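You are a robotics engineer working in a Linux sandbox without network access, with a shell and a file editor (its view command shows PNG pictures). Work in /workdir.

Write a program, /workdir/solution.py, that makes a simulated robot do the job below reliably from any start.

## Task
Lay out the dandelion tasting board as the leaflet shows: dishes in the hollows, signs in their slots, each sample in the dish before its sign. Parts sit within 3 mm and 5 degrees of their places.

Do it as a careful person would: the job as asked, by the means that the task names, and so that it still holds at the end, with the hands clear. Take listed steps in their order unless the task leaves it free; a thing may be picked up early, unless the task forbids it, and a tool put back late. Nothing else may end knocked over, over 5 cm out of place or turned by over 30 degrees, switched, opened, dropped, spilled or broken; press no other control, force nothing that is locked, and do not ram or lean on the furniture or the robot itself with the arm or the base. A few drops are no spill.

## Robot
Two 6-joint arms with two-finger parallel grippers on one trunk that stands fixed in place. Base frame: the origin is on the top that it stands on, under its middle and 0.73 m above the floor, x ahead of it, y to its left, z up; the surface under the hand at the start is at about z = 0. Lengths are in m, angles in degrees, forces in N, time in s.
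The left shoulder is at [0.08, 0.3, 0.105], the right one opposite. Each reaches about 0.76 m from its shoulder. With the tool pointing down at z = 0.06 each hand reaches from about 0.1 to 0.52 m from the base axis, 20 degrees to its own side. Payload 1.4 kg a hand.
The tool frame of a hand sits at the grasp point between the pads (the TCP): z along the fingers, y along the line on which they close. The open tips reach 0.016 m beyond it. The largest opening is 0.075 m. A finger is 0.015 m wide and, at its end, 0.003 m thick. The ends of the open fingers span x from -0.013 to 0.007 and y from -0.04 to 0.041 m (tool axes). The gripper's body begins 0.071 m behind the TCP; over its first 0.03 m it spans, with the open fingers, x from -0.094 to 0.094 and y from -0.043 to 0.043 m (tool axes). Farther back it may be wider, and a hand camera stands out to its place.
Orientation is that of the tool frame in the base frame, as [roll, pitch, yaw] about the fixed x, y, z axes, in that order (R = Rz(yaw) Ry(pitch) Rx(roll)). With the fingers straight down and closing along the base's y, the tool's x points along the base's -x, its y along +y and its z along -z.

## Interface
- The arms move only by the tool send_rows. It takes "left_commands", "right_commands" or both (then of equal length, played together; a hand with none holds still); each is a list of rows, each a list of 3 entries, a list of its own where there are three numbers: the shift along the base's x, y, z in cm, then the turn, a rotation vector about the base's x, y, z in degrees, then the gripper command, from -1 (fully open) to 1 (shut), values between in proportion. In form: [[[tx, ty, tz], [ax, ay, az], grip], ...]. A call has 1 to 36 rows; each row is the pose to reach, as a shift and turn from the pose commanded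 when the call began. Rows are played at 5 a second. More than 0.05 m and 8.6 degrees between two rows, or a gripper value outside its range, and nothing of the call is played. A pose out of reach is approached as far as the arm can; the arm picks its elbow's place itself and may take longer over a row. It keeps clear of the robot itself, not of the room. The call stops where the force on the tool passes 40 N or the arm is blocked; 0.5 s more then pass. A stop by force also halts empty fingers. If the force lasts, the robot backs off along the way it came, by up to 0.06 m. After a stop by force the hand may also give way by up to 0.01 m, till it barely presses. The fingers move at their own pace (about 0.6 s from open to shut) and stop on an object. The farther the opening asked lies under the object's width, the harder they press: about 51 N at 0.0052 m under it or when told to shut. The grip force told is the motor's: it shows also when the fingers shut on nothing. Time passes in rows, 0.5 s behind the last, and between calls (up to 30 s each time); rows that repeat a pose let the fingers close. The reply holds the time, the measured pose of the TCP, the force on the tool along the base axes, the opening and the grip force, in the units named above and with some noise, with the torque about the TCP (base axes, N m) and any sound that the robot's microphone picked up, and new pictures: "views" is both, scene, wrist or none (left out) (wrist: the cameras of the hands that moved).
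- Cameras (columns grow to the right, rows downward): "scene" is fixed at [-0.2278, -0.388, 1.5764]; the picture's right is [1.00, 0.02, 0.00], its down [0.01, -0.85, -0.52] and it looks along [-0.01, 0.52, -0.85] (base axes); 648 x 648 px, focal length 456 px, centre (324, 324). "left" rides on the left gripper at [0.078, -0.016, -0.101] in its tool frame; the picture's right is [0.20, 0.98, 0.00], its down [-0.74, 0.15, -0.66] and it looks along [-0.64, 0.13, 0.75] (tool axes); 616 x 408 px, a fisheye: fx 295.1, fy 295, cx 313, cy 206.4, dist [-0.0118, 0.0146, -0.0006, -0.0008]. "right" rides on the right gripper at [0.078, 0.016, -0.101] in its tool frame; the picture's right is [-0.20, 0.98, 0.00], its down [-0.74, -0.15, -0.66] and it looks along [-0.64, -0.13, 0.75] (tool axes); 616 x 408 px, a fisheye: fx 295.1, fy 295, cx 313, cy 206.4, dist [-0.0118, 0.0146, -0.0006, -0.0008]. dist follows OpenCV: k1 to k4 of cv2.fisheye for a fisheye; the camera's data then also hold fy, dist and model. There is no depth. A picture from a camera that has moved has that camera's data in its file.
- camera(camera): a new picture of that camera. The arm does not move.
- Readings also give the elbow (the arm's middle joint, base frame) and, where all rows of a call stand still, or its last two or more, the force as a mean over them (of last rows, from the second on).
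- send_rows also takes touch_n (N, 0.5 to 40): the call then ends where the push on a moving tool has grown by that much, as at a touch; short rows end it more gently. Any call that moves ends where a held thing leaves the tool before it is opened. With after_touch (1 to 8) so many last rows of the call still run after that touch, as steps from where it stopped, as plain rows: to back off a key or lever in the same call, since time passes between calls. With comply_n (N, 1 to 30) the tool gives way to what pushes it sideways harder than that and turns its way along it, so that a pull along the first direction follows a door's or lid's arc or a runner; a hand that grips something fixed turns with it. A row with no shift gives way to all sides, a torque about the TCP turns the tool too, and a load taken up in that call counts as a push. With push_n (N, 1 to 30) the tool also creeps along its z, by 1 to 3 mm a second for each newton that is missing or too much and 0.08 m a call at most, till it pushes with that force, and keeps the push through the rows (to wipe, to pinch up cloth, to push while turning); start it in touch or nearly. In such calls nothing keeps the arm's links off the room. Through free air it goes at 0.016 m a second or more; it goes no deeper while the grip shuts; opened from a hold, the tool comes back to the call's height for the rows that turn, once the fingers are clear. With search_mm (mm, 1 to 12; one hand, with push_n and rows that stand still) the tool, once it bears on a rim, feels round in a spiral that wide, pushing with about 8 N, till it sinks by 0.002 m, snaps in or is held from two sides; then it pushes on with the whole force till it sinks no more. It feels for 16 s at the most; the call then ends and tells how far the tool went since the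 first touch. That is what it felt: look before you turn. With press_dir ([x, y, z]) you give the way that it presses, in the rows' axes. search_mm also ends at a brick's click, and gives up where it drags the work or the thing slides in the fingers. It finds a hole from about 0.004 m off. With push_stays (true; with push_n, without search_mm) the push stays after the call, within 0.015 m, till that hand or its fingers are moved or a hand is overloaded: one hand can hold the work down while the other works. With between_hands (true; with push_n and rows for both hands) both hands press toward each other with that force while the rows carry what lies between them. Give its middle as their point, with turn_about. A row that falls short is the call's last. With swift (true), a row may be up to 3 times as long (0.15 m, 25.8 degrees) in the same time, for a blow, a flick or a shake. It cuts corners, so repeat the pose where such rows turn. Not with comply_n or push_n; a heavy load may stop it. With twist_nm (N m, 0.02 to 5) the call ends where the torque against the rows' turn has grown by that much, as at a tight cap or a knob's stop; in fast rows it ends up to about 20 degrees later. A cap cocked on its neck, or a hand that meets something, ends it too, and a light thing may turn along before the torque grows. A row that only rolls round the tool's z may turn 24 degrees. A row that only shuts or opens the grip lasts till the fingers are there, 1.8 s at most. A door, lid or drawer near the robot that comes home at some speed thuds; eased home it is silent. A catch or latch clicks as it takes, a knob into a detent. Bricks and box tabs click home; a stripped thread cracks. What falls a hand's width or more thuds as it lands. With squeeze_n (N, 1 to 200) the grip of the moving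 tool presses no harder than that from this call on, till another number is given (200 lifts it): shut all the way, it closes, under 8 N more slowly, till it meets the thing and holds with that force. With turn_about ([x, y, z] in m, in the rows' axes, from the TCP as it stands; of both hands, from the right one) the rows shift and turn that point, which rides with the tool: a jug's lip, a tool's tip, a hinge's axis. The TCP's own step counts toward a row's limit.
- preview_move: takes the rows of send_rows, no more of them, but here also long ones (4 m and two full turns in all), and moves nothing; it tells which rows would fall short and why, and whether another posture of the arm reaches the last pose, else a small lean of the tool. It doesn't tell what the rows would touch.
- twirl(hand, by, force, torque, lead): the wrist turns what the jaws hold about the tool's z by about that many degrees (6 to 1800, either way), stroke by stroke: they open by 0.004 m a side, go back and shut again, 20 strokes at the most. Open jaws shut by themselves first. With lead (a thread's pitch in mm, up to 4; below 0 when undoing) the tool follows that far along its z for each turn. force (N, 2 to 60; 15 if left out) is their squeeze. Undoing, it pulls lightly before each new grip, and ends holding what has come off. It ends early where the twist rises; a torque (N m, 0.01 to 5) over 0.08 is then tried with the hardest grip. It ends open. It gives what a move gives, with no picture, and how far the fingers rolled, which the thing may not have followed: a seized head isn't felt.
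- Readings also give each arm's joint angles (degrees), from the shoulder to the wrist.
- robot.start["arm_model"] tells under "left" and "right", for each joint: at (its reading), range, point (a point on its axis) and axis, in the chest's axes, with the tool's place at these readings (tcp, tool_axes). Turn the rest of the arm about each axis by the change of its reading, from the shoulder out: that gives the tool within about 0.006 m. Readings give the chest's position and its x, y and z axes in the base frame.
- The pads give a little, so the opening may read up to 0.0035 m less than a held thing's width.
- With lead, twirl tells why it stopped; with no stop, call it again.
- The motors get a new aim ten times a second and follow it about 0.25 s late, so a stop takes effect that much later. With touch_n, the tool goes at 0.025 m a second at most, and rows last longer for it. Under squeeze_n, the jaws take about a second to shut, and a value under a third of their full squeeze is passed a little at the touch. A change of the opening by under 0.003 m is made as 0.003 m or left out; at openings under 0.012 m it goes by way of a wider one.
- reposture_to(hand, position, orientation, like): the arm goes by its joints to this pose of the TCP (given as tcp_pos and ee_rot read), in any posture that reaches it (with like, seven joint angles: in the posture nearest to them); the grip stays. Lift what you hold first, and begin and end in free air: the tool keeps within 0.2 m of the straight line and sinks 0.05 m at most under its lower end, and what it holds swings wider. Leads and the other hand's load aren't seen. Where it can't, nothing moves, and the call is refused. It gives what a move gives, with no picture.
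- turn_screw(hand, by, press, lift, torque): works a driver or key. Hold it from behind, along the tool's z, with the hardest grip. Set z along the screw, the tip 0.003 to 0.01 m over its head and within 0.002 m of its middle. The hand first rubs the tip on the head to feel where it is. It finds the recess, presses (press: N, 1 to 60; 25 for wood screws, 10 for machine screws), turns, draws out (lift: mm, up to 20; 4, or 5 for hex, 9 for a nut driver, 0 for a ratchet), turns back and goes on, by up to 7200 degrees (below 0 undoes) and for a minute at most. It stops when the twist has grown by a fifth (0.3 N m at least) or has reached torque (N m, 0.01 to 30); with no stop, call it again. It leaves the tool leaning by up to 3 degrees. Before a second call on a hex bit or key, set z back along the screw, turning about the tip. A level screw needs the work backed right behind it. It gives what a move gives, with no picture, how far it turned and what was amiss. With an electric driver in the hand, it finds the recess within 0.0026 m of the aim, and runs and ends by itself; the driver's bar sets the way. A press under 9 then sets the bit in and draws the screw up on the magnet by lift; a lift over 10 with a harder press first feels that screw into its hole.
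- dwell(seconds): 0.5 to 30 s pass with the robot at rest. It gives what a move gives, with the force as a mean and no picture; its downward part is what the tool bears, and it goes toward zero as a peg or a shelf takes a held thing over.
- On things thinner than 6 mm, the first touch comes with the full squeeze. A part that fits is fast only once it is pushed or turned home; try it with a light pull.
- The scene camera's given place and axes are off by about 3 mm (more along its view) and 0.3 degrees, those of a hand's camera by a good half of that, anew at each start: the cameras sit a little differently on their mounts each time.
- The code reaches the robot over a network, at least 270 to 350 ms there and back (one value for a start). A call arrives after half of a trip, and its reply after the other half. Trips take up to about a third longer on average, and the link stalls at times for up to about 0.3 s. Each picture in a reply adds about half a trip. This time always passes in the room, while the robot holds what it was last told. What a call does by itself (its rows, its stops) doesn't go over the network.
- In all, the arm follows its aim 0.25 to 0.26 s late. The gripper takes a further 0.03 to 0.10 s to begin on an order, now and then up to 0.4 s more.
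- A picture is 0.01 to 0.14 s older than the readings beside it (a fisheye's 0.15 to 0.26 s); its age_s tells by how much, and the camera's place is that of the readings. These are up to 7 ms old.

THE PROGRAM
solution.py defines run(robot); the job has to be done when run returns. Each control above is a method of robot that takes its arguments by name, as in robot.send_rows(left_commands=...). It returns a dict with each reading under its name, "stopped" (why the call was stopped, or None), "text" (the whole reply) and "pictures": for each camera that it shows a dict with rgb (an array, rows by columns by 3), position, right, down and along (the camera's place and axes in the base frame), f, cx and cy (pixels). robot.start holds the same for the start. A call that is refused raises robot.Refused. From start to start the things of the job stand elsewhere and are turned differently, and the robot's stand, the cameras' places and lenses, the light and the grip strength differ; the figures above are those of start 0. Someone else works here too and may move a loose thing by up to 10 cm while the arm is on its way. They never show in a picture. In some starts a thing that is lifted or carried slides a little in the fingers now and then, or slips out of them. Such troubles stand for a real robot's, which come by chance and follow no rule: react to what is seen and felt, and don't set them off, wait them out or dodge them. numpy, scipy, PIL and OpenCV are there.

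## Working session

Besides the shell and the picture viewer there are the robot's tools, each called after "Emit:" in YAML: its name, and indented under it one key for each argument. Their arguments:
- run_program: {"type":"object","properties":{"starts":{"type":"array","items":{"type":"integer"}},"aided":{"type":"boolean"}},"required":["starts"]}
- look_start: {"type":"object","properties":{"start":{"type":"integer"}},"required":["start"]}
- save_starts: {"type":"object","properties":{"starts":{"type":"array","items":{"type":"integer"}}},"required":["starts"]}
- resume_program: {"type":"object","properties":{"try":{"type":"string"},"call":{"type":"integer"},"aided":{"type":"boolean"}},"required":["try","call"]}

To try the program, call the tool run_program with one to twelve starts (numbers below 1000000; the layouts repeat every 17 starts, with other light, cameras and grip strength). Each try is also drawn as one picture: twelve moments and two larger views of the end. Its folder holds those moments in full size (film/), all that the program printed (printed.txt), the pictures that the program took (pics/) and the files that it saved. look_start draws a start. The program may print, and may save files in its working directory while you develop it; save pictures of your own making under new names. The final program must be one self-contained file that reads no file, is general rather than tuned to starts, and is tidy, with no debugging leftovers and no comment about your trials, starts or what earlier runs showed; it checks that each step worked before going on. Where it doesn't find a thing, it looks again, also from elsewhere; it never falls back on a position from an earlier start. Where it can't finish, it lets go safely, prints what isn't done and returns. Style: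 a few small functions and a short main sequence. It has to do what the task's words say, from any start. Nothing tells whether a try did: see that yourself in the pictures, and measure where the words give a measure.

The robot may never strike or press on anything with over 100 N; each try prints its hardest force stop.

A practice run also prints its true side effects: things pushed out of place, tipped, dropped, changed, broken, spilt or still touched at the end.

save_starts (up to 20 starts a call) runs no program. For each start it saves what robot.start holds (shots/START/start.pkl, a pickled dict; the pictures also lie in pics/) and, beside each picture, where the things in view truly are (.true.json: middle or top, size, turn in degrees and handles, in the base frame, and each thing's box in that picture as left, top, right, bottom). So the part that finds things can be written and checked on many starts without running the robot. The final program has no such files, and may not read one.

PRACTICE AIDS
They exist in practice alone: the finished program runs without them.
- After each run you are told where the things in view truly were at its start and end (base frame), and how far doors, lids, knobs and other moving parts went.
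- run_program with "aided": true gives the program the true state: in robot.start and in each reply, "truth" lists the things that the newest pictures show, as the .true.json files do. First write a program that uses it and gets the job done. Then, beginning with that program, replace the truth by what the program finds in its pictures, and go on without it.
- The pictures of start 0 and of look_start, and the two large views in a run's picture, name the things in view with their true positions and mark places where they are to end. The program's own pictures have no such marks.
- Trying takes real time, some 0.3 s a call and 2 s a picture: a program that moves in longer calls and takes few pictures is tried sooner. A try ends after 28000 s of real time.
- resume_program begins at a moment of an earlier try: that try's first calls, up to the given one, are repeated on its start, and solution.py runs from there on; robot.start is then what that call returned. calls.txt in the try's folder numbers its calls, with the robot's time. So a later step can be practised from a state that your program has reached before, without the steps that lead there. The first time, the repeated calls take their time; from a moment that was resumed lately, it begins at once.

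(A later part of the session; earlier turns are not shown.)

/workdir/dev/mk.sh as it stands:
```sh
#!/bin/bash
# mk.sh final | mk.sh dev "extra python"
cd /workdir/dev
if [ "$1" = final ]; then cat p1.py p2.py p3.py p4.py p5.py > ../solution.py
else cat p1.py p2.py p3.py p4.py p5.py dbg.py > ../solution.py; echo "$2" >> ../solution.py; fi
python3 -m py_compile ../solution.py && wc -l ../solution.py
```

```bash
cd /workdir/dev; ./mk.sh final; md5sum ../solution.py; cat p3.py
```

```text
1429 ../solution.py
a96a0257b172cd770bd325311cbbe6bf  ../solution.py


# ---------------------------------------------------------------- grasps and ways

# width, squeeze (N) and tips (their height on it): how a part is held; depth: how far it sinks into
# its place; rest: its height before it is moved; period: the turn that leaves it unchanged;
# spares (mm of opening), offsets (mm along it) and tilts: the grasps to choose from, best first;
# topple: how far a fall may turn it about its axes.
Kind = collections.namedtuple('Kind', 'width squeeze tips depth rest period spares offsets tilts topple')
SAMPLE_TILTS = (0, 10, -8, 20, -20, 35, -35)
KINDS = {
    'dish': Kind(0.052, 25, 0.011, 0.006, 0, 180, (20, 10), (0, -15, -30), (0, 10, 20, 30, 37, 44), (15, 12, 8)),
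    'sign': Kind(0.046, 45, 0.047, 0.016, 0.006, 180, (8,), (1,), (20, 10, 26, 32, 38, 43, 48), (70, 70, 70)),
    'sprig': Kind(0.030, 4, 0.007, 0.018, 0, 360, (20, 10, 4), (3, 15), SAMPLE_TILTS, (1, 12, 8)),
    'lettuce': Kind(0.034, 4, 0.010, 0.018, 0, 360, (20, 10, 3), (2, 14, -14), SAMPLE_TILTS, (1, 12, 8)),
    'root': Kind(0.019, 5, 0.006, 0.018, 0, 360, (22, 12), (-3, 12, -16), SAMPLE_TILTS, (1, 12, 8)),
    'bloom': Kind(0.037, 4, 0.006, 0.018, 0, 30, (20, 10), (0,), SAMPLE_TILTS, (12, 12, 1)),
}
Grasp = collections.namedtuple('Grasp', 'tool width gap tilt cost square')
CLEAR = 0.032  # straight rise that frees the fingers of a part, or a part of its place
TIPS = shift(z=-FINGER[0][0] * MM)
BODY = np.r_[grid(range(-100, 11, 14), range(-48, 49, 16), [-65]), grid((-100, 10), (-48, 0, 48), [-101]),
             grid([94], range(-42, 11, 13), [-87]), grid([108], range(-42, 11, 13), [-104])]
STAND = [grid((-72, 72), (-72, 72), (0, 100)), np.r_[ring(68, 68, 0, 67), ring(68, 68, 135, 67), ring(9, 9, 200)]]
ROBOT = [Thing('mast', Shape(None, [grid((-45, 45), (-45, 45), (0, 600))]), np.eye(4)),
         Thing('shoulder', Shape(None, STAND), shift(*BASE[:2]))]
HOLDER = Shape(None, [grid((-45, 45), (-55, 55), (0, 20))])
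LEAFLET = Shape(None, [np.r_[grid((100, 300), (-270, 270), [0]), grid((235, 300), (-270, 270), [266])]])


def fallen_sign(part, pose):
    return part.kind is KINDS['sign'] and pose[2, 2] < 0.9


def askew(part, pose):
    """Whether a part with this pose lies otherwise than level at one of its usual heights."""
    return pose[2, 2] < 0.993 or min(abs(pose[2, 3] - z) for z in (part.kind.rest, part.place[2, 3])) > 6 * MM


def flattened(part, pose):
    """A sign that seems to lie nearly flat does lie flat, and no lower than on the table."""
    if not fallen_sign(part, pose) or abs(pose[2, 0]) < 0.98:
        return pose
    middle = apply(pose, part.shape.middle)
    return shift(z=max(3 * MM - middle[2], 0)) @ squared(pose, 2, middle)


def usual_grasps(kind):
    """The steeper and the more central a grasp, the cheaper it is. Square ones suit the part's place."""
    flips = (0, 180) if kind.period == 360 else (0,)
    leans = (0,) if kind is KINDS['sign'] else (0, 12, -12)
    for flip, offset, tilt, lean, spare in itertools.product(flips, kind.offsets, kind.tilts, leans, kind.spares):
        tool = placed(0, 0, kind.tips, flip) @ shift(offset * MM) @ pointing(tilt, lean) @ TIPS
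        slant = abs(tilt - kind.tilts[0])
        cost = slant + abs(offset - kind.offsets[0]) / 3 + 3 * abs(lean) + kind.spares[0] - spare
        yield Grasp(tool, kind.width, kind.width + spare * MM, tilt, cost, lean == 0 and slant < 29)


def rescue_grasps(kind):
    """Grasps on a fallen sign from all round: by its side edges, down to its far face, and by its faces."""
    for tilt in range(-175, 180, 15):
        corner = max(np.sign(tilt) * np.cos(rad(tilt)) * np.array([11.5, -7]))
        tool = shift(np.sign(tilt) * (2.5 - corner) * MM, 0, 0.058 if abs(tilt) < 90 else 0.048) @ pointing(tilt) @ TIPS
        for spare in (14, 7):
            yield Grasp(tool, kind.width, kind.width + spare * MM, tilt, 14 - spare, tilt == 50)
        yield Grasp(placed(0, 0, 0.051, 90) @ pointing(tilt) @ TIPS, 6 * MM, 22 * MM, tilt, 10, False)


def grasps_of(part):
    """The numbered grasps on a part, dearer where they have not worked before."""
    grasps = rescue_grasps(part.kind) if fallen_sign(part, part.pose) else usual_grasps(part.kind)
    return {key: g._replace(cost=g.cost + 9 * part.tried.count(g.tilt)) for key, g in enumerate(grasps)}


@functools.lru_cache
def gripper_points(*gaps):
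    """Points on the hand at these openings, and on the way that its fingertips take between them."""
    blades = [finger(side, gap, FINGER) for side in (-1, 1) for gap in gaps]
    tips = [finger(side, gap, FINGER[:1]) for side in (-1, 1) for gap in np.linspace(gaps[0], gaps[-1], 10)]
    return np.vstack([BODY] + [dots(b[:-4], b[4:], 6 * MM)[0] for b in blades] + blades + tips)


def clearance(points, obstacles):
    """The least distance of points from the table and from other things; negative inside them."""
    least = points[:, 2].min()
    for thing in obstacles:
        local = apply(inv(thing.pose), points)
        if np.maximum(thing.shape.low - local, local - thing.shape.high).max(1).min() < 0.03:
            for part in thing.shape.parts:
                least = min(least, (local @ part.equations[:, :3].T + part.equations[:, 3]).max(1).min())
    return least


def usable(arm, kind, pose, grasps, obstacles, release=False):
    """For each grasp that the arm can reach without a collision: (cost, the part's frame)."""
    found = {}
    for key, grasp in grasps.items():
        gaps = [grasp.width + 3 * MM] if release else [grasp.gap, grasp.width]
        for angle in range(0, 360, kind.period):
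            frame = pose @ turn(2, rad(angle))
            tool = frame @ grasp.tool
            if arm.reaches(tool, 2) and arm.reaches(shift(z=CLEAR) @ tool, 2):
                room = clearance(apply(tool, gripper_points(*gaps)), obstacles)
                elbow, roll = np.degrees(arm.joints_for(tool)[[2, 5]])
                cost = grasp.cost + 8 * max(4 - room / MM, 0) + 2 * max(45 - elbow, 0) + abs(roll) / 15
                cost += 25 * sum(not arm.reaches(shift(z=CLEAR) @ inward(tool, -more * MM)) for more in (4, 8))
                if room > -1.2 * MM and cost < found.get(key, [np.inf])[0]:
                    found[key] = cost, frame
    return found


def footprint(corners):
    return around(ring(*corners.max(0)[:2] / MM, 16), 0.01)[0]


def attitudes(part):
    """Ways to set a part on the table. A fallen sign is laid flat, or let go at a slant so that it ends flat."""
    if part.kind is not KINDS['sign']:
        return [np.eye(4)]
    slants = [turn(0, rad(roll)) @ turn(1, rad(pitch)) @ shift(z=-0.032)
              for roll, pitch in ((0, 90), (0, 50), (0, 130), (55, 90), (-55, 90))]
    return [shift(z=-apply(slant, part.shape.corners)[:, 2].min()) @ slant for slant in slants]


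def free_spots(part, obstacles):
    """Poses on the bare table near the robot, the nearest to the part first."""
    spots = [placed(*BASE[:2], 0, azimuth) @ placed(radius, 0, 0, yaw) for radius in np.arange(0.17, 0.42, 0.03)
             for azimuth in np.arange(-70, 71, 1.7 / radius) for yaw in range(0, 360, 20)]
    body = footprint(apply(attitudes(part)[0], part.shape.corners))
    for spot in sorted(spots, key=lambda spot: norm((spot - part.pose)[:2, 3])):
        if clearance(apply(spot, body), obstacles) > 0.015:
            yield spot


def pairs(starts, ends):
    """(cost, key, frame at the end) of the grasps that suit both ends of a move, the cheapest first."""
    return sorted((starts[key][0] + ends[key][0], key, ends[key][1]) for key in starts if key in ends)


def stopovers(arm, part, picks, puts, grasps, obstacles):
    """For free spots, the nearest first: the cost, the ways to set the part down and the way to take it on."""
    firsts, seconds = ({key: grasps[key] for key in keys} for keys in (picks, puts))
    rests = attitudes(part)
    for spot in free_spots(part, obstacles):
        ups = usable(arm, part.kind, spot @ rests[0], seconds, obstacles)
        tries = (usable(arm, part.kind, spot @ rest, firsts, obstacles, release=True) for rest in rests if ups)
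        downs = pairs(picks, next(filter(None, tries), {}))
        if downs:
            cost, key, frame = pairs(puts, ups)[0]
            yield downs[0][0] + cost, downs, (grasps[key], frame)


def detours(arm, part, picks, puts, grasps, obstacles):
    """Moves to free spots from which another grasp takes the part to its place, near and cheap ones first."""
    if picks and puts and (part.kind is not KINDS['sign'] or fallen_sign(part, part.pose)):
        spots = stopovers(arm, part, picks, puts, grasps, obstacles)
        for _ in range(5):
            for _, downs, onward in sorted(itertools.islice(spots, 25), key=lambda spot: spot[0]):
                if picks and allowed(arm, *onward):
                    yield from downs[:4]


def above(arm, tool, rise):
    """The tool raised, and drawn toward the robot as far as its reach demands."""
    for back, less in sorted(itertools.product(np.arange(0, 0.1, 0.01), repeat=2), key=lambda p: p[0] + 2.5 * p[1]):
        raised = shift(z=max(rise - less, CLEAR)) @ inward(tool, back)
        if arm.reaches(raised):
            return raised
    return tool


def inward(tool, distance):
    way = BASE[:2] - tool[:2, 3]
    return shift(*(distance * way / norm(way))) @ tool


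def allowed(arm, grasp, frame):
    """Whether the robot lets the hand come down to a grasp, with a little to spare toward its own body."""
    tool = inward(frame @ grasp.tool, 3 * MM)
    way = [above(arm, tool, 0.06)] + [shift(z=z) @ tool for z in np.linspace(CLEAR, -2 * MM, 8)]
    return arm.allows(way, grasp.gap)


def plan(arm, part, start, goal, obstacles):
    """A grasp, the part's frame at the start, and where to take it: to the goal, or to a spot to regrasp it."""
    grasps = grasps_of(part)
    picks = usable(arm, part.kind, start, grasps, obstacles)
    puts = usable(arm, part.kind, goal, {key: g for key, g in grasps.items() if g.square}, obstacles, release=True)
    for _, key, target in itertools.chain(pairs(picks, puts), detours(arm, part, picks, puts, grasps, obstacles)):
        if key in picks and not allowed(arm, grasps[key], picks[key][1]):
            del picks[key]
        if key in picks and allowed(arm, grasps[key], target):
            return grasps[key], picks[key][1], target
    raise Trouble(f'no grasp takes the {part.name} to its place')


def drawn_in(arm, tool):
    """The same turn of the arm and of the wrist, with the hand high up and close to the robot."""
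    q = arm.joints_for(tool)
    q[1:5] = arm.joints_for(shift(BASE[0] + 0.25, BASE[1], 0.175) @ pointing(12))[1:5]
    return arm.pose_at(q)


def travel(arm, goal, obstacles, load):
    """Go by the shortest of a few ways on which the hand and its load keep clear of everything."""
    here = arm.pose_at(arm.aim)
    points = np.r_[gripper_points(round(max(arm.gap, arm.opening()), 3)), load]
    first, last = drawn_in(arm, here), drawn_in(arm, goal)

    def badness(way):
        stops = [arm.joints_for(pose) for pose in [here] + way]
        course = [a + share * (b - a) for a, b in zip(stops, stops[1:])
                  for share in np.arange(0, 1, 0.06 / (np.abs(b - a)[:5].max() + 0.3 * abs(b - a)[5] + 0.06))]
        room = np.array([clearance(apply(arm.pose_at(q), points), obstacles) for q in course]) / MM
        return np.sum(np.maximum(12 - room, 0)**2) + 20 * len(way)

    return arm.swing(*min([[goal], [first, goal], [last, goal], [first, last, goal]], key=badness))
```

```bash
cd /workdir/dev; cat p4.py; cat dbg.py; cat lg.py
```

```text
# ---------------------------------------------------------------- finding things

FINGERS = Shape('grey', [finger(side, WIDEST, FINGER[k:k + 2]) for side in (-1, 1) for k in (0, 1)],
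                spacing=1.5 * MM)
MIDDLE, EVERYWHERE = (0.3, 0.3), 0.52
LIKELY, SURE = 0.55, 0.8  # shares of an outline that have to lie on edges
PLAY = np.array([1.0, 1.3]) * MM  # of a dish in its hollow

# How far from its middle (mm along and across the dish) a sample's outline puts it: held, and lying.
SEEMS_HELD = {'sprig': (1.1, 0.3), 'lettuce': (0, 0.6), 'root': (0.6, 0.3), 'bloom': (0.6, 0.2)}
SEEMS_LYING = {'sprig': (-0.4, -0.2), 'lettuce': (-0.7, -0.3), 'root': (0.3, 0.1), 'bloom': (-0.8, -0.1)}


def overviews(arm, twist, tilt=6):
    """Tool poses that show the whole table, at a height at which nothing is in the way."""
    azimuths = np.arange(68, -80, -28) + twist
    near = [placed(*BASE[:2], 0, a) @ shift(0.16, 0, 0.13) @ pointing() for a in azimuths]
    far = [placed(*BASE[:2], 0, a) @ shift(0.3 + 0.005 * tilt, 0, 0.16) @ pointing(tilt) for a in azimuths[::-1]]
    return [view if arm.reaches(view) else above(arm, shift(z=-0.04) @ view, 0.04) for view in near + far]


def mount_error(arm, pictures):
    """How far the camera sits off its given place, told by where the open fingers show."""
    shifts = []
    for picture in map(copy.copy, pictures):
        picture.free = np.float32(np.indices(picture.free.shape)[0] < 262)
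        tool = arm.pose_at(picture.joints)
        shifts.append(to_step(inv(tool) @ fit([picture], FINGERS, tool, (3, 3, 3, 0.05, 0.05, 0.05)).pose)[:3])
    return -np.median(shifts, axis=0)


def adjust(arm, sightings, board, mount):
    """Choose the arm's errors and the board's pose so that all sightings of the board agree."""
    spread = np.r_[rad([0.3, 0.8, 0.8, 3, 2.5, 2.5]), 0.002, 0.002, 0.005, rad([0.2, 0.7, 0.1]),
                   [0.4 * MM] * 3, rad([0.15] * 3), 0.05, 0.05, 0.2]
    usual = np.r_[np.zeros(12), mount, np.zeros(6)]
    jitter = np.diag(np.r_[[0.5 * MM] * 3, rad([0.12] * 3)]**2)
    terms = [(picture, inv(inv(picture.camera()) @ seen.pose),
              np.linalg.cholesky(inv(inv(seen.information / 2) + jitter)).T) for picture, seen in sightings]

    def board_for(scaled):
        values = usual + spread * scaled
        arm.set_errors(values[:18])
        return board @ shift(*values[18:20]) @ turn(2, values[20])

    def misses(scaled):
        pose = board_for(scaled)
        return np.r_[scaled, np.ravel([weight @ to_step(seen @ inv(picture.camera()) @ pose)
                                       for picture, seen, weight in terms])]

    return board_for(least_squares(misses, np.zeros(21), loss='soft_l1', max_nfev=30).x)


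def calibrate(arm, pictures):
    """Find the board and learn from it how the arm's readings err. Gives the board's pose."""
    def sightings(guesses, spread, reaches):
        fits = [(picture, fit([picture], BOARD, pose, spread, (), reaches)) for picture, pose in guesses]
        return [(picture, seen) for picture, seen in fits if seen.support > 0.8 and seen.count > 200]

    mount = mount_error(arm, pictures[:5])
    rough = search(pictures, BOARD, 0, MIDDLE, EVERYWHERE)[0][1]
    guesses = [(picture, search([picture], BOARD, 0, rough[:2, 3], 0.05)[0][1]) for picture in pictures]
    seen = sightings(guesses, (15, 15, 10, 4, 4, 5), (18, 14, 10, 8, 5, 3, 2))
    if len(seen) < 2:
        raise Trouble('the board is not to be seen')
    board = adjust(arm, seen, rough, mount)
    for y, z, yaw, tilt in ((-0.05, 0.13, 80, 8), (0, 0.12, 40, 0), (0, 0.14, 0, 25), (0, 0.12, -40, 0),
                            (0.05, 0.13, -80, 8)):
        view = board @ placed(-0.07, y, z, yaw) @ pointing(tilt)
        if arm.reaches(view):
            pictures = pictures + [arm.swing(view)]
    return adjust(arm, sightings([(p, board) for p in pictures], (8, 8, 6, 2, 2, 3), (12, 8, 5, 3, 2)), board, mount)


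def nearest(pictures, pose):
    """The pictures in the order of how closely they show a place."""
    def distance(picture):
        local = apply(inv(picture.camera()) @ pose, grid((-25, 25), (-25, 25), [25]))
        return norm(local[0]) / (read(picture.free, picture.pixels(local)[None]).mean() + 0.01)
    return sorted(pictures, key=distance)


def view_of(arm, pose):
    """A tool pose from which a place shows just beyond the fingertips."""
    offset = pose[:2, 3] - BASE[:2]
    facing = placed(*BASE[:2], 0, np.degrees(np.arctan2(offset[1], offset[0])))
    views = [facing @ shift(np.clip(norm(offset) - 0.02, 0.13, 0.44), 0, 0.115) @ pointing(tilt)
             for tilt in range(0, 40, 4)]
    return next(filter(arm.reaches, views), views[-1])


def best_of(fits):
    return max(fits, key=lambda seen: seen.support)


def either_way(part, picture, pose, fit_from):
    """Fit a part from a rough pose; a long sample is tried both ways round and is greener at its tip."""
    def rating(seen):
        ends = apply(inv(picture.camera()) @ seen.pose, grid((-35, -32, 32, 35), [0], [11]))
        blue = read(picture.tint(), picture.pixels(ends)[None])[0, :, 1]
        return seen.support + 0.5 * (blue[:2].mean() - blue[2:].mean())

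    ways = range(0, part.kind.period, 180)
    return max((fit_from(pose @ turn(2, rad(way)) @ shift(-part.shape.bulk)) for way in ways), key=rating)


class Bench:
    """The board, its parts in the leaflet's order, and the arm that looks after them."""

    def __init__(self, arm):
        self.arm = arm
        self.load = self.grasp = self.held = None  # the part in the hand, the grasp on it and its pose there
        self.source = self.taken_at = None  # the poses of that part and of the tool when it was gripped
        self.board_lost = False
        self.board, self.holder = Thing('board', BOARD), Thing('holder', HOLDER)
        self.dishes = [Thing(f'dish for the {name}', DISH, None, KINDS['dish'], shift(HOLLOW_X, y, HOLLOW_FLOOR))
                       for name, y in ROWS.items()]
        self.signs = [Thing(f'{name} sign', SIGNS[name], None, KINDS['sign'], shift(SLOT_X, y, SLOT_FLOOR))
                      for name, y in ROWS.items()]
        self.samples = [Thing(name, shape, None, KINDS[name], shift(HOLLOW_X, ROWS[name], DISH_FLOOR))
                        for name, shape in SAMPLES.items()]
        self.parts = self.dishes + self.signs + self.samples

    def others(self, thing):
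        return [t for t in self.parts + [self.board, self.holder] if t is not thing and t.pose is not None]

    def obstacles(self, part):
        """What the hand must not touch. Around a dish or a sample, the board ends at the floor of its hollows."""
        sunk = 0 if part in self.signs else BOARD_TOP - HOLLOW_FLOOR
        board = Thing('board', BOARD, shift(z=-sunk) @ self.board.pose)
        return [t for t in self.others(part) if t is not self.board] + [board] + ROBOT

    def dish_under(self, part, pose):
        dishes = [dish for dish in self.dishes if dish.pose is not None and dish.covers(pose)]
        return dishes[0] if dishes and part in self.samples else None

    def go(self, goal):
        """Travel to a tool pose and take a picture there."""
        leaflet = Thing('leaflet', LEAFLET, self.board.pose)
        load = apply(self.held, self.load.shape.corners) if self.load else np.zeros((0, 3))
        return travel(self.arm, goal, self.others(self.load) + [leaflet] + ROBOT, load)

    def follow(self, base, pose):
        """Give the board or the holder a new pose; what stands on it goes along."""
        for part in self.parts:
            if part is not self.load and part.pose is not None and base.covers(part.pose):
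                part.pose = pose @ inv(base.pose) @ part.pose
        base.pose = pose

    def survey(self, twist):
        """Calibrate the arm and find the board, the parts and the holder that the signs stand in."""
        pictures = [self.arm.swing(view) for view in overviews(self.arm, twist)]
        self.board.pose = calibrate(self.arm, pictures)
        for part in self.parts:
            part.pose = next((seen.pose for seen in self.level_fits(part, pictures)), None)
        for sign in self.signs:
            if sign.pose is None:
                self.find(sign)
        poses = np.array([sign.pose for sign in self.signs])
        self.holder.pose = level(poses.mean(0))
        self.signs.sort(key=lambda sign: apply(inv(self.holder.pose), sign.pose[:3, 3])[0])
        return True

    def sweep(self, twist):
        """Look over the whole table again, also for a board that has been moved."""
        self.arm.gap = WIDEST
        pictures = [self.go(view) for view in overviews(self.arm, twist, 16)]
        rough = search(pictures, BOARD, 0, self.board.pose[:2, 3], 0.13)[0][1]
        seen = max((fit([picture], BOARD, rough, (15, 15, 1, 0.3, 0.3, 5), (), (18, 12, 8, 5, 3, 2))
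                    for picture in pictures), key=lambda seen: seen.count)
        if seen.support > 0.5:
            self.follow(self.board, level(seen.pose))
            self.board_lost = False
        return pictures

    def sight_place(self, part, picture):
        """A part's place as it appears from here, which takes up what the calibration misses.

        That of a sample is told by its dish, and lies halfway between the middles of dish and hollow.
        """
        def sight(thing, reaches):
            return fit([picture], thing.shape, thing.pose, (4, 4, 1, 0.3, 0.3, 1), self.others(thing), reaches)

        seen = sight(self.board, (12, 8, 5, 3, 2))
        if seen.support > 0.55:
            self.follow(self.board, level(seen.pose))
        dish = self.dish_under(part, self.board.pose @ part.place)
        seen = sight(dish, (6, 4, 3, 2)) if dish else seen
        if seen.support <= (0.8 if dish else 0.55):
            self.board_lost = True
            raise Trouble(f'the place of the {part.name} is no longer where it was')
        if not dish:
            return seen.pose @ part.place
        hollow = seen.pose @ inv(dish.pose) @ self.board.pose @ part.place
        return between(hollow, seen.pose @ shift(z=DISH_FLOOR - HOLLOW_FLOOR), 0.5)

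    def rough_poses(self, part, pictures, pattern, height, centre, radius):
        """Matches of a search pattern, apart from those that are taken by a twin of the part."""
        twins = [t.pose for t in self.others(part) if t.shape is part.shape]
        return [(score, pose) for score, pose in search(pictures, pattern, height, centre, radius, 6)
                if score > (0.17 if pattern is DISH else 0.45)
                and all(norm((pose - twin)[:2, 3]) > 0.035 for twin in twins)]

    def level_fits(self, part, pictures, centre=MIDDLE, radius=EVERYWHERE):
        """Fits of a part that rests level on the table or on the board, the likeliest first."""
        def level_fit(picture, pose):
            return either_way(part, picture, pose,
                              lambda start: self.refit(part, picture, start, 10, (16, 12, 8, 5, 3, 2)))

        rated = []
        for height, on_board in ((part.kind.rest, False), (part.place[2, 3], True)):
            if not on_board or norm(self.board.pose[:2, 3] - centre) < radius + 0.19:
                for score, pose in self.rough_poses(part, pictures, part.shape, height, centre, radius):
                    if self.board.covers(pose) == on_board:
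                        seen = best_of(level_fit(picture, pose) for picture in nearest(pictures, pose)[:2])
                        rated.append((score + seen.support, seen))
        return [seen for _, seen in sorted(rated, key=lambda r: -r[0]) if seen.support > LIKELY]

    def askew_fits(self, part, pictures):
        """Fits of a part that has fallen over or lies on an edge, the likeliest first."""
        shape, topple, fits = part.shape, part.kind.topple, []
        patch = Shape(shape.colour, [shape.corners], ring(4, 4, 50), ring(45, 45, 50, 44))
        pattern = patch if part in self.signs else shape
        for _, pose in self.rough_poses(part, pictures, pattern, 0.025 - shape.middle[2], MIDDLE, EVERYWHERE)[:3]:
            views = nearest(pictures, pose)[:3]
            fits.append(either_way(part, views[0], pose, lambda start: fit(
                views, shape, tumble(views, shape, start, topple), (8, 8, 8, *np.minimum(topple, 15)),
                self.others(part), (12, 12, 8, 8, 5, 3, 2), shape.middle)))
        return sorted((seen for seen in fits if askew(part, seen.pose)), key=lambda seen: -seen.support)

    def whereabouts(self, part, twist):
        """Poses that a lost part may have, after a look over the whole table; askew ones only if they fit better."""
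        pictures = self.sweep(twist)
        fits = self.level_fits(part, pictures)
        least = max([LIKELY] + [seen.support for seen in fits])
        return [seen.pose for seen in [seen for seen in self.askew_fits(part, pictures) if seen.support > least] + fits]

    def refit(self, part, picture, pose, yaw=10, reaches=(12, 8, 5, 3, 2)):
        """Fit a resting part. One picture tells too little about the height of a sample or of a fallen sign."""
        spread = (8, 8, 0.5, 0.5, 0.5, yaw) if part in self.samples else (8, 8, 2, 1.5, 1.5, yaw)
        if fallen_sign(part, pose):
            spread = (0.5, 0.5, 0.5, 1.5, 1.5, 1.5)
        seen = fit([picture], part.shape, pose, spread, self.others(part), reaches)
        return seen._replace(pose=flattened(part, seen.pose))

    def spot(self, part, picture, guess, least):
        """The part's pose if this picture shows it near the guess, with at least this support."""
        seen = self.refit(part, picture, guess)
        fits = [seen] if seen.support > least else self.level_fits(part, [picture], guess[:2, 3], 0.07)
        return next((seen.pose for seen in fits if seen.support > least), None)

    def find(self, part):
        """Look for a part where it was last seen, else all over the table. Gives the picture."""
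        if self.board_lost:
            self.sweep(0)
        before = part.pose
        guesses = [] if before is None else [before]
        for least, twist in ((SURE, 0), (0.62, 12), (LIKELY, None)):
            for guess in guesses[:4]:
                self.arm.gap = WIDEST
                picture = self.go(view_of(self.arm, guess @ shift(z=part.shape.middle[2])))
                pose = self.spot(part, picture, guess, least)
                if pose is not None:
                    if self.in_holder(part, before) and not askew(part, pose):
                        self.follow(self.holder, level(pose @ inv(before) @ self.holder.pose))
                    part.pose = pose
                    return picture
            part.pose = None
            if twist is not None:
                guesses = self.whereabouts(part, twist)
        raise Trouble(f'the {part.name} is not to be seen')

    def in_holder(self, part, pose):
        known = pose is not None and self.holder.pose is not None
        return part in self.signs and known and pose[2, 2] > 0.95 and self.holder.covers(pose)

    def in_place(self, part, tolerance):
        """Find a part and tell whether it is in its place."""
        picture = self.find(part)
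        pose = part.pose
        if apart(pose, self.board.pose @ part.place)[0] > 0.012 or askew(part, pose):
            return False
        place = self.sight_place(part, picture)
        part.pose = pose
        local = min((inv(place) @ pose @ turn(2, rad(angle)) for angle in range(0, 360, part.kind.period)),
                    key=lambda local: abs(heading(local)))
        if part in self.samples:
            off = norm(local[:2, 3] / MM - SEEMS_LYING[part.name])
            return off < tolerance and (abs(heading(local)) < 1.7 * tolerance or part.name == 'bloom')
        corners = part.shape.corners
        moved = (apply(local, corners) - corners) / MM
        if norm(moved.mean(0)[:2]) > 5 or abs(heading(local)) > 5 or moved[:, 2].max() > 4:
            return False
        seat = np.clip(local[:2, 3], -PLAY, PLAY) if part in self.dishes else (0, 0)
        part.pose = self.board.pose @ part.place @ shift(*seat)
        return True


# ================= development harness (not part of the final program)
import pickle, sys, time, traceback
EV=[]; CALLS=[0]; TR={}; SH={id(BOARD):'board',id(DISH):'dish',id(FINGERS):'fingers',**{id(v):k+' sign' for k,v in SIGNS.items()},**{id(v):k for k,v in SAMPLES.items()}}
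TN={'tasting board':'board','tasting dish':'dish','root sign':'root sign','flower sign':'bloom sign','leaf sign':'sprig sign','lettuce sign':'lettuce sign','lettuce heart':'lettuce','root stick':'root','dandelion leaf sprig':'sprig','dandelion bloom':'bloom'}
def ev(kind,**k): EV.append(dict(kind=kind,call=CALLS[0],**k))
class Spy:
    def __init__(s,r): s.r=r; s.start=r.start; s.Refused=r.Refused
    def __getattr__(s,n):
        def call(**k):
            r=getattr(s.r,n)(**k); CALLS[0]+=1
            ev('call',pic='left' in (r.get('pictures') or {}),reply={a:b for a,b in r.items() if a not in('pictures','truth')},n=len(k.get('left_commands',())),who=[f.name for f in traceback.extract_stack(limit=7)[:-1]])
            return r
        return call
_pi=Picture.__init__
def _pinit(s,arm):
    _pi(s,arm); s.id=CALLS[0]; ev('pic',view={**s.view,'rgb':None},n=CALLS[0]-(RESUME[1] if RESUME else 0),q=s.joints,opening=arm.opening(),truth=arm.reply.get('truth'))
Picture.__init__=_pinit
_fit=fit
def fit(picture,shape,pose,spread,others=(),*a,**k):
    f=_fit(picture,shape,pose,spread,others,*a,**k)
    ev('fit',pic=max(p.id for p in picture),npics=len(picture),shape=SH.get(id(shape)),start=pose,pose=f.pose,support=f.support,count=f.count,spread=spread,args=a,kw=k,others=[(SH.get(id(o.shape),o.name),o.pose) for o in others],who=sys._getframe(1).f_code.co_name)
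    return f
_reach=Arm.settle
def _r(s,goal,*a,**k):
    out=_reach(s,goal,*a,**k); ev('reach',miss=(s.pose()-goal)[:3,3],goal=goal,who=sys._getframe(1).f_code.co_name,sag=s.sag); return out
Arm.settle=_r
_print=print
def print(*a): ev('print',text=' '.join(map(str,a))); _print(f'[{CALLS[0]}]',*a)
BENCH=[]; _bi=Bench.__init__
def _binit(s,arm): _bi(s,arm); BENCH.append(s)
Bench.__init__=_binit
def snapshot(b): return dict(errors=b.arm.errors,first=b.arm.first_joints,mount=b.arm.given_mount,board=b.board.pose,holder=b.holder.pose,parts=[p.pose for p in b.parts],signs=[p.name for p in b.signs],arm={k:getattr(b.arm,k) for k in ('aim','sent','sag','gap','slack','squeeze')})
_lay=lay
def lay(b,part,*a,**k):
    ev('lay',name=part.name,state=snapshot(b))
    if ONLY and not ONLY(b,part): return True
    return _lay(b,part,*a,**k)
def report(truth):
    T=[(TN[t['name']],t) for t in truth if t['name'] in TN]; b=[t for n,t in T if n=='board'][0]; B=placed(*b['centre'][:2],0,b['yaw']+90); o=[]
    for n,t in sorted(T,key=lambda a:(a[0]!='dish','sign' not in a[0],a[1]['centre'][1])):
        if n=='board': continue
        p=apply(inv(B),t['centre'])*1000; y=min(ROWS.values(),key=lambda y:abs(y*1000-p[1])) if n=='dish' else ROWS[n.split()[0]]
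        a=t['yaw']-b['yaw']-(90 if n in SAMPLES else 0); per=180 if n=='dish' else 360
        d=p[:2]-[1000*(SLOT_X if 'sign' in n else HOLLOW_X),y*1000]
        o.append(f"{n[:3]}{'S' if 'sign' in n else ''}"+('--' if norm(d)>60 else f"({d[0]:.1f},{d[1]:.1f},z{t['foot_top_z'][0]*1000:.0f},{(a+per/2)%per-per/2:.0f}d,t{t['tilt']})"))
    _print(' '.join(o))
ONLY=None; RESUME=None; DROP=(); PLAN={}; DROPPED=set()
_play=Arm.play
def play(s,path,view=False):
    b=BENCH[0] if BENCH else None; who=[f.name for f in traceback.extract_stack(limit=8)]
    if b and b.load and b.load.name in PLAN and 'carry_to' in who and PLAN[b.load.name][0] in who:
        f=PLAN.pop(b.load.name)[1]; rest=path[:-8] if view else path; k=int(f*(len(rest)-1))
        if k>30: _play(s,rest[:k-20]); rest=rest[k-20:]; k=20
        rows=s.rows([q+s.sag for q in (rest+rest[-1:]*4)[:k+4]]); g=max(-1,1-2*(s.opening()+.008)/WIDEST)
        for r in rows[k:k+3]: r[2]=g
        s.reply=s.robot.send_rows(left_commands=rows,views='none',squeeze_n=s.squeeze); s.sent=(rest+rest[-1:]*4)[k+3]+s.sag; s.aim=s.sent-s.sag
        _play(s,[s.aim]*5)
        raise Trouble('INJECTED drop of '+b.load.name)
    return _play(s,path,view)
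Arm.play=play
_run=run
def run(robot):
    spy=Spy(robot); t0=time.process_time()
    rng=np.random.default_rng(int(robot.start['pictures']['left']['rgb'].sum()))
    for kind in DROP:
        name=list(ROWS)[rng.integers(4)]; PLAN[{'dish':'dish for the %s','sign':'%s sign','sample':'%s'}[kind]%name]=('rise',rng.uniform(.6,1)) if rng.random()<.15 else ('travel',rng.uniform(.1,.95))
    DROPPED.update(PLAN); _print(PLAN and list(PLAN))
    if RESUME:
        old=pickle.load(open(f'/workdir/runs/{RESUME[0]}/ev.pkl','rb'))['ev']; st=[e for e in old if e['kind']=='lay' and e['call']==RESUME[1]][0]['state']; CALLS[0]=RESUME[1]
        def survey(b,twist):
            a=b.arm; a.first_joints,a.given_mount=st['first'],st['mount']; a.__dict__.update(st['arm']); a.set_errors(st['errors']); b.board.pose=st['board']; b.holder.pose=st['holder']; b.signs.sort(key=lambda s:st['signs'].index(s.name))
            for p,q in zip(b.parts,st['parts']): p.pose=q
            return True
        Bench.survey=survey
    try: _run(spy)
    except Exception: _print(traceback.format_exc()[-900:])
    r=robot.send_rows(right_commands=[[[0,0,0],[0,0,0],-1]],views='both')
    for e in EV:
        for t in e.get('truth') or ():
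            if t['name']!='tasting dish': TR[t['name']]=t
    if 'truth' in r:
        names={t['name'] for t in r['truth']}; report(list(r['truth'])+[t for n,t in TR.items() if n not in names])
    pickle.dump(dict(ev=EV,state=snapshot(BENCH[0]),end=r.get('truth')),open('ev.pkl','wb'))
    _print('calls',CALLS[0],'pics',sum(e['kind']=='pic' for e in EV),'cpu %.0f'%(time.process_time()-t0))
exec(open('/workdir/dev/evl.py').read())
def brief(R,lo,hi,keep=('refit','slid')):
    L={}
    for e in R.ev:
        c=e['call']
        if not lo<=c<=hi: continue
        k=e['kind']; o=L.setdefault(c,[])
        if k=='call':
            r=e['reply']; w=[x for x in e['who'] if x not in('play','_r','call','run','lay','attempt','travel','swing','settle','slide')]
            o.append('/'.join(w[-2:]))
            if 'left_opening' in r: o.append('op%.1f'%(r['left_opening']*1000)+(' g%.0f'%r['left_grip_force'] if r['left_grip_force']>1 else '')+(' F%.0f'%norm(r['left_wrist_force']) if norm(r['left_wrist_force'])>3.5 else '')+(' STOP' if r['stopped'] else '')+(' SHORT' if 'out of reach' in r['text'] else '')+(' HEARD' if 'heard' in r['text'] or 'sound' in r['text'] else ''))
        if k=='reach': o.append('miss%s z%.0f'%(str((e['miss']*1000).round(1)).replace('  ',' '),e['goal'][2,3]*1000)+(' sag%.1f'%np.degrees(np.abs(e['sag']).max()) if np.abs(e['sag']).max()>rad(1.2) else ''))
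        if k=='print': o.append('PRINT '+e['text'][:60])
        if k=='lay': o.append('LAY '+e['name'])
        if k=='fit' and e['who'] in keep and e['pic']==c and sum('<' in x for x in o)<1:
            t=R.truth(c,e['shape'],e['pose']); x=''
            if t:
                m=apply(e['pose'],(0,0,SHP[e['shape']].high[2]/2)); x='e%s y%.0f t%s/%.0f'%(str(((m-t['centre'])*1000).round().astype(int)).replace('  ',' '),(heading(e['pose'])-t['yaw']-(0 if e['shape'] in SAMPLES else 90)+180)%360-180,t.get('tilt'),np.degrees(np.arccos(min(1,e['pose'][2,2]))))
            o.append('<%.2f %s>'%(e['support'],x))
    for c,o in L.items(): print(c,*o)
if __name__=='__main__':
    R=Run(sys.argv[1]); a=[int(v) for v in sys.argv[2:]]
    for lo,hi in zip(a[::2],a[1::2]): brief(R,lo,hi); print()
```

```bash
cd /workdir/dev; ls ../runs | tail -12; cat ../runs/026_start193/printed.txt | cut -c1-220; echo; cat ../runs/026_start200/printed.txt | cut -c1-220
```

```text
025_start189
026_start193
026_start194
026_start195
026_start196
026_start197
026_start198
026_start199
026_start200
dead
x19_start104
x19_start113
['root sign', 'lettuce']
[72] Trying again: stopped in row 5 (left hand): the held thing left the tool; the commanded pose is now the measured one
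[114] Trying again: the dish for the lettuce is no longer where it was
[181] Trying again: INJECTED drop of root sign
[199] Trying again: no grasp takes the root sign to its place
[201] Trying again: no grasp takes the root sign to its place
[203] Trying again: no grasp takes the root sign to its place
[205] Trying again: no grasp takes the root sign to its place
[207] Trying again: no grasp takes the root sign to its place
[209] Trying again: no grasp takes the root sign to its place
[289] Trying again: INJECTED drop of lettuce
[313] Trying again: the lettuce is no longer where it was
[343] Trying again: the lettuce has shifted in the fingers
[426] Trying again: the lettuce has shifted in the fingers
[465] Trying again: the lettuce is not to be seen
[480] Trying again: the place of the root is no longer where it was
[516] Trying again: the place of the root is no longer where it was
[551] Trying again: the place of the root is no longer where it was
[587] Trying again: the place of the root is no longer where it was
[622] Trying again: the place of the root is no longer where it was
[674] Trying again: the place of the root is no longer where it was
[768] Trying again: the place of the dish for the root is no longer where it was
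[814] Trying again: the place of the dish for the root is no longer where it was
[853] Trying again: no grasp takes the root sign to its place
[855] Trying again: no grasp takes the root sign to its place
[885] Trying again: the sprig is not to be seen
[914] Trying again: the lettuce is not to be seen
[916] Trying again: there is no dish for the root
[919] Trying again: there is no dish for the root
[924] Not in its place: dish for the root, root sign, sprig, lettuce, root
dis(0.5,-0.7,z20,0d,t0) dis(42.3,-19.8,z40,-48d,t3) dis(-0.6,0.5,z20,0d,t0) dis(-0.5,-0.2,z20,0d,t0) rooS-- bloS(2.2,-0.6,z10,0d,t4) sprS(2.2,-0.3,z10,0d,t4) letS(1.2,-0.1,z10,0d,t0) roo-- blo(-0.5,-0.8,z24,26d,t0) spr(1
calls 924 pics 613 cpu 166

['lettuce sign', 'lettuce']
[147] Trying again: INJECTED drop of lettuce sign
[165] Trying again: no grasp takes the lettuce sign to its place
[167] Trying again: no grasp takes the lettuce sign to its place
[169] Trying again: no grasp takes the lettuce sign to its place
[171] Trying again: no grasp takes the lettuce sign to its place
[173] Trying again: no grasp takes the lettuce sign to its place
[175] Trying again: no grasp takes the lettuce sign to its place
[268] Trying again: INJECTED drop of lettuce
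[353] Trying again: no grasp takes the lettuce sign to its place
[395] Not in its place: lettuce sign
dis(-0.0,1.0,z20,0d,t0) dis(-1.0,-1.0,z20,0d,t0) dis(-1.0,-0.0,z20,0d,t0) dis(-0.0,1.0,z20,0d,t0) letS-- rooS(-0.6,0.0,z10,0d,t0) bloS(-1.6,0.0,z10,0d,t3) sprS(-1.6,-1.0,z10,0d,t3) roo(-1.0,1.0,z24,0d,t0) blo(-1.0,0.0,z2
calls 395 pics 229 cpu 75
```

```bash
cd /workdir/dev; cat evl.py
```

```text
exec(open('/workdir/dev/ev.py').read().replace("__name__=='__main__'","0"))
```

```bash
cd /workdir/dev; python3 lg.py 026_start193 289 482 | cut -c1-170
```

```text
289 carry_to/go op0.0 g15 PRINT Trying again: INJECTED drop of lettuce
290 let_go/grip op6.1
291 let_go/rise op6.1
292 let_go/rise op6.1
293 sweep/go op74.9
294 sweep/go op74.9
295 sweep/go op74.9
296 sweep/go op74.9
297 sweep/go op74.9
298 sweep/go op74.9
299 sweep/go op74.9
300 sweep/go op74.9
301 sweep/go op74.9
302 sweep/go op74.9
303 sweep/go op74.9
304 sweep/go op74.9
305 find/go op74.9
306 find/go op74.9 <1.00 e[ 0 -1 -1] y-0 t0/3>
307 allows/grip op54.0
308 allowed/allows
309 allowed/allows
310 take_hold/go op54.0 <0.99 e[-1 -1 -1] y-0 t0/3>
311 move/take_hold op54.0 miss[-0.1 1.6 0.1] z101 <1.00 e[ 0 -1 -1] y-0 t0/3>
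312 move/take_hold op54.1 g2 F5 miss[ -0.1 -16.3  5.9] z70 <0.54 e[1 4 0] y-1 t50/3>
313 move/take_hold op54.0 miss[-1.  0.8 -1.8] z67 <0.32 e[-1 15 11] y1 t78/3> PRINT Trying again: the lettuce is no longer where it was
314 let_go/rise op54.0
315 let_go/rise op54.0
316 find/go op74.9 <0.63 e[-2 6 12] y0 t90/3>
317 sweep/go op74.9
318 sweep/go op74.9
319 sweep/go op74.9
320 sweep/go op74.9
321 sweep/go op74.9
322 sweep/go op74.9
323 sweep/go op74.9
324 sweep/go op74.9
325 sweep/go op74.9
326 sweep/go op74.9
327 sweep/go op74.9
328 sweep/go op74.9
329 find/go op74.9
330 find/go op74.9 <0.69 e[0 3 2] y-1 t90/9>
331 allows/grip op54.0
332 allowed/allows
333 allowed/allows
334 take_hold/go op54.0 <0.71 e[0 6 2] y-2 t90/9>
335 move/take_hold op54.0 miss[-0.6 1.3 -1.1] z89 <0.61 e[0 4 2] y-2 t90/9>
336 move/take_hold op54.0 miss[0.6 0.1 0.5] z57 <0.62 e[1 4 2] y-2 t90/9>
337 take_hold/grip op30.8 g9
338 take_hold/look op29.6 g5
339 carry_to/rise op29.6 g4
340 carry_to/rise op29.6 g4
341 carry_to/go op25.5 g6 <0.38 e[-1 6 3] y8 t93/1>
342 move/carry_to op25.5 g6 miss[-1.  0. -1.3] z82 <0.54 e[1 7 0] y12 t96/0>
343 carry_to/hover op25.5 g6 miss[ 0. -0.5 0.9] z74 <0.38 e[ 2 7 -1] y12 t96/1> PRINT Trying again: the lettuce has shifted in the fingers
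344 carry_to/rise op25.5 g6
345 carry_to/rise op25.5 g6
346 carry_to/go op25.5 g6 <0.42 e[ 3 5 -1] y20 t101/8>
347 put_back/rise op25.5 g6
348 put_back/rise op25.5 g6
349 put_back/go op25.5 g7
350 recover/put_back op25.5 g6 miss[ 1.2 -0.7 -0.6] z88
351 recover/put_back op25.3 g5 miss[1.8 0.3 3.7] z58
352 let_go/grip op31.2
353 let_go/rise op31.2
354 let_go/rise op31.2
355 find/go op74.7 <0.63 e[2 4 3] y0 t90/9>
356 sweep/go op74.7
357 sweep/go op74.7
358 sweep/go op74.7
359 sweep/go op74.7
360 sweep/go op74.7
361 sweep/go op74.7
362 sweep/go op74.7
363 sweep/go op74.7
364 sweep/go op74.7
365 sweep/go op74.7
366 sweep/go op74.7
367 sweep/go op74.7
368 find/go op74.7
369 find/go op74.7 <0.59 e[ 4 3 -5] y-2 t90/0>
370 sweep/go op74.7
371 sweep/go op74.7
372 sweep/go op74.7
373 sweep/go op74.7
374 sweep/go op74.7
375 sweep/go op74.7
376 sweep/go op74.7
377 sweep/go op74.7
378 sweep/go op74.7
379 sweep/go op74.7
380 sweep/go op74.7
381 sweep/go op74.7
382 sweep/go op74.7
383 find/go op74.7
384 find/go op74.7 <0.65 e[ 4 3 -5] y-2 t90/0>
385 allows/grip op53.8
386 allowed/allows
387 allowed/allows
388 take_hold/go op53.8 <0.58 e[ 6 5 -5] y-2 t90/0>
389 move/take_hold op53.8 miss[-0.6 -0.3 0.4] z82 <0.57 e[ 6 2 -5] y-3 t90/0>
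390 move/take_hold op53.8 miss[0.4 0.2 0.2] z50 <0.51 e[ 7 2 -5] y-3 t90/0>
391 take_hold/grip op28.9
392 take_hold/look op24.5 g8
393 carry_to/rise op24.5 g8
394 carry_to/rise op24.5 g8
395 carry_to/go op24.5 g8 <0.61 e[ 7 2 -3] y-8 t86/2>
396 move/carry_to op24.5 g8 miss[-0.6 0.7 -0.4] z76 <0.58 e[ 5 3 -4] y-8 t86/0>
397 carry_to/hover op24.5 g8 miss[-0.8 -0.8 -0.1] z74 <0.70 e[ 6 3 -7] y-9 t86/0>
398 carry_to/hover op24.5 g8 miss[ 0.7 0.3 -0. ] z58 <0.70 e[ 5 3 -6] y-10 t86/1>
399 let_go/grip op27.6
400 let_go/rise op27.6
401 let_go/rise op27.6
402 find/go op75.0 <0.61 e[ 2 6 -3] y-1 t90/0>
403 sweep/go op75.0
404 sweep/go op75.0
405 sweep/go op75.0
406 sweep/go op75.0
407 sweep/go op75.0
408 sweep/go op75.0
409 sweep/go op75.0
410 sweep/go op75.0
411 sweep/go op75.0
412 sweep/go op75.0
413 sweep/go op75.0
414 sweep/go op75.0
415 find/go op75.0 <0.62 e[ 7 7 -3] y5 t90/0>
416 allows/grip op35.9
417 allowed/allows
418 allowed/allows
419 take_hold/go op35.9 <0.64 e[ 8 6 -3] y2 t90/0>
420 move/take_hold op35.9 miss[ 1. -0.1 -0.2] z84 <0.52 e[ 8 5 -3] y0 t90/0>
421 move/take_hold op35.9 miss[-0.2 -0.5 0.5] z52 <0.61 e[ 8 5 -3] y1 t90/0>
422 take_hold/grip op24.5 g7
423 take_hold/look op24.5 g7
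424 carry_to/rise op24.5 g7
425 carry_to/rise op24.5 g7
426 carry_to/go op24.5 g7 <0.37 e[10 -5 0] y22 t91/1> PRINT Trying again: the lettuce has shifted in the fingers
427 carry_to/rise op24.5 g8
428 carry_to/rise op24.5 g7
429 carry_to/go op24.5 g7 <0.43 e[ 8 -3 0] y23 t91/1>
430 put_back/rise op24.5 g7
431 put_back/rise op24.5 g7
432 put_back/go op24.3 g7
433 recover/put_back op24.3 g7 miss[-0.2 0.2 0.6] z85
434 recover/put_back op24.3 g7 miss[-0.2 -0.7 -1.3] z55
435 let_go/grip op27.4
436 let_go/rise op27.4
437 let_go/rise op27.4
438 find/go op75.0 <0.48 e[ 5 6 -3] y5 t90/0>
439 sweep/go op75.0
440 sweep/go op75.0
441 sweep/go op75.0
442 sweep/go op75.0
443 sweep/go op75.0
444 sweep/go op75.0
445 sweep/go op75.0
446 sweep/go op75.0
447 sweep/go op75.0
448 sweep/go op75.0
449 sweep/go op75.0
450 sweep/go op75.0
451 find/go op75.0 <0.53 e[-1 5 -1] y-4 t90/18>
452 find/go op75.0 <0.51 e[ 5 5 -3] y4 t90/0>
453 sweep/go op75.0
454 sweep/go op75.0
455 sweep/go op75.0
456 sweep/go op75.0
457 sweep/go op75.0
458 sweep/go op75.0
459 sweep/go op75.0
460 sweep/go op75.0
461 sweep/go op75.0
462 sweep/go op75.0
463 sweep/go op75.0
464 sweep/go op75.0
465 find/go op75.0 <0.47 e[ 0 5 -3] y-1 t90/0> PRINT Trying again: the lettuce is not to be seen
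466 let_go/rise op75.0 LAY root
467 find/go op75.0 <0.98 e[-1 0 0] y-0 t0/0>
468 allows/grip op41.0
469 allowed/allows
470 allowed/allows
471 take_hold/go op41.0
472 take_hold/go op41.0 <0.94 e[-2 -1 0] y0 t0/0>
473 move/take_hold op41.0 miss[-1.2 -0.6 -0.5] z54 <0.91 e[-2 0 0] y-0 t0/0>
474 move/take_hold op41.0 miss[1.8 0.3 0.3] z22 <0.83 e[-1 -1 1] y0 t0/0>
475 take_hold/grip op19.8 g4
476 take_hold/look op19.8 g4
477 carry_to/rise op19.8 g4
478 carry_to/rise op19.8 g4
479 carry_to/go op19.8 g4
480 carry_to/go op19.8 g4 <0.88 e[1 0 0] y0 t1/1> PRINT Trying again: the place of the root is no longer where it wa
481 carry_to/rise op19.8 g4
482 carry_to/rise op19.8 g4
```

```bash
cd /workdir/dev; cat ev.py; ls ../runs/026_start193; ls ../runs/026_start200
```

```text
exec(open('/workdir/dev/off.py').read())
SHP={'board':BOARD,'dish':DISH,'fingers':FINGERS,**{k+' sign':v for k,v in SIGNS.items()},**SAMPLES}
TN={'tasting board':'board','tasting dish':'dish','root sign':'root sign','flower sign':'bloom sign','leaf sign':'sprig sign','lettuce sign':'lettuce sign','lettuce heart':'lettuce','root stick':'root','dandelion leaf sprig':'sprig','dandelion bloom':'bloom'}
class Run:
    def __init__(s,name):
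        name=sorted(glob.glob(f'/workdir/runs/{name}*'),key=len)[0]; s.name=name
        s.D=pickle.load(open(name+'/ev.pkl','rb')); s.ev=s.D['ev']; s.a=A(s.D['state']); s.pics={e['call']:e for e in s.ev if e['kind']=='pic'}
    def file(s,c):
        F=sorted((f for f in glob.glob(s.name+'/pics/*_left.png')),key=lambda f:int(os.path.basename(f).split('_')[0]))[1:]; L=[e['call'] for e in s.ev if e['kind']=='call' and e.get('pic')] or list(s.pics); return F[L.index(c)]
    def pic(s,c):
        e=s.pics[c]; p=s.a.pic(dict(q=e['q'],opening=e['opening'],view={**e['view'],'rgb':cv2.imdecode(e['view']['rgb'],1) if e['view']['rgb'] is not None else cv2.imread(s.file(c))[:,:,::-1].copy()})); p.id=c; return p
    def truth(s,c,shape,near):
        T=[t for t in s.pics[c]['truth'] or () if TN.get(t['name'])==shape]
        return min(T,key=lambda t:norm(np.array(t['centre'][:2])-near[:2,3]),default=None)
    def log(s,lo=0,hi=9999,fits=True,calls=False):
        for e in s.ev:
            if not lo<=e['call']<=hi: continue
            k=e['kind']
            if k=='lay': print(e['call'],'LAY',e['name'])
            if k=='print': print(e['call'],'PRINT',e['text'])
            if k=='reach': print(e['call'],'  settle',e.get('who'),e['miss']*1000,'goal',e['goal'][:3,3]*1000,'tilt %.0f'%np.degrees(np.arccos(-e['goal'][2,2])))
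            if k=='call' and (calls or e['reply']['stopped'] or 'heard' in e['reply']['text'] or 'grip' in e['who']):
                r=e['reply']; print(e['call'],'   call',e['n'],'/'.join(e['who'][-4:-1]),np.array(r['left_tcp_pos'])*1000,'F',r['left_wrist_force'],'op',r['left_opening'],r['left_grip_force'],r['stopped'] or '')
            if k=='fit' and e['who'] not in ('<listcomp>','<genexpr>','mount_error','sightings') and e['pic']==e['call'] and fits:
                t=s.truth(e['pic'],e['shape'],e['pose']); x=''
                if t:
                    c=apply(e['pose'],(0,0,SHP[e['shape']].high[2]/2)); x='err %s %.1f tilt %s/%.1f'%((c-t['centre'])*1000,(heading(e['pose'])-t['yaw']-(0 if e['shape'] in SAMPLES else 90)+90)%180-90,t.get('tilt'),np.degrees(np.arccos(min(1,e['pose'][2,2]))))
                print(e['call'],'  fit',e['who'],e['shape'],'s%.2f n%d'%(e['support'],e['count']),'moved',err(e['start'],e['pose']).round(1),x)
    def show(s,calls,sc=1,crop=None,n=3):
        ims=[]
        for c in calls:
            p=s.pic(c); F=[e for e in s.ev if e['kind']=='fit' and e['pic']==c and e['shape']!='fingers']
            im=overlay(p,[(SHP[e['shape']],e['pose'],(255,0,255) if e['shape']!='board' else (0,255,255)) for e in F],sc,None)
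            if crop: x,y,w,h=[int(v*sc) for v in crop]; im=im[y:y+h,x:x+w].copy()
            cv2.putText(im,str(c),(3,14),0,.5,(255,255,0),1); ims.append(im)
        sheet(ims,n)
if __name__=='__main__' and len(sys.argv)>1:
    R=Run(sys.argv[1]); R.log(*[int(v) for v in sys.argv[2:]])
calls.txt
ev.pkl
film
film.png
pics
printed.txt
solution.py
calls.txt
ev.pkl
film
film.png
pics
printed.txt
solution.py
```

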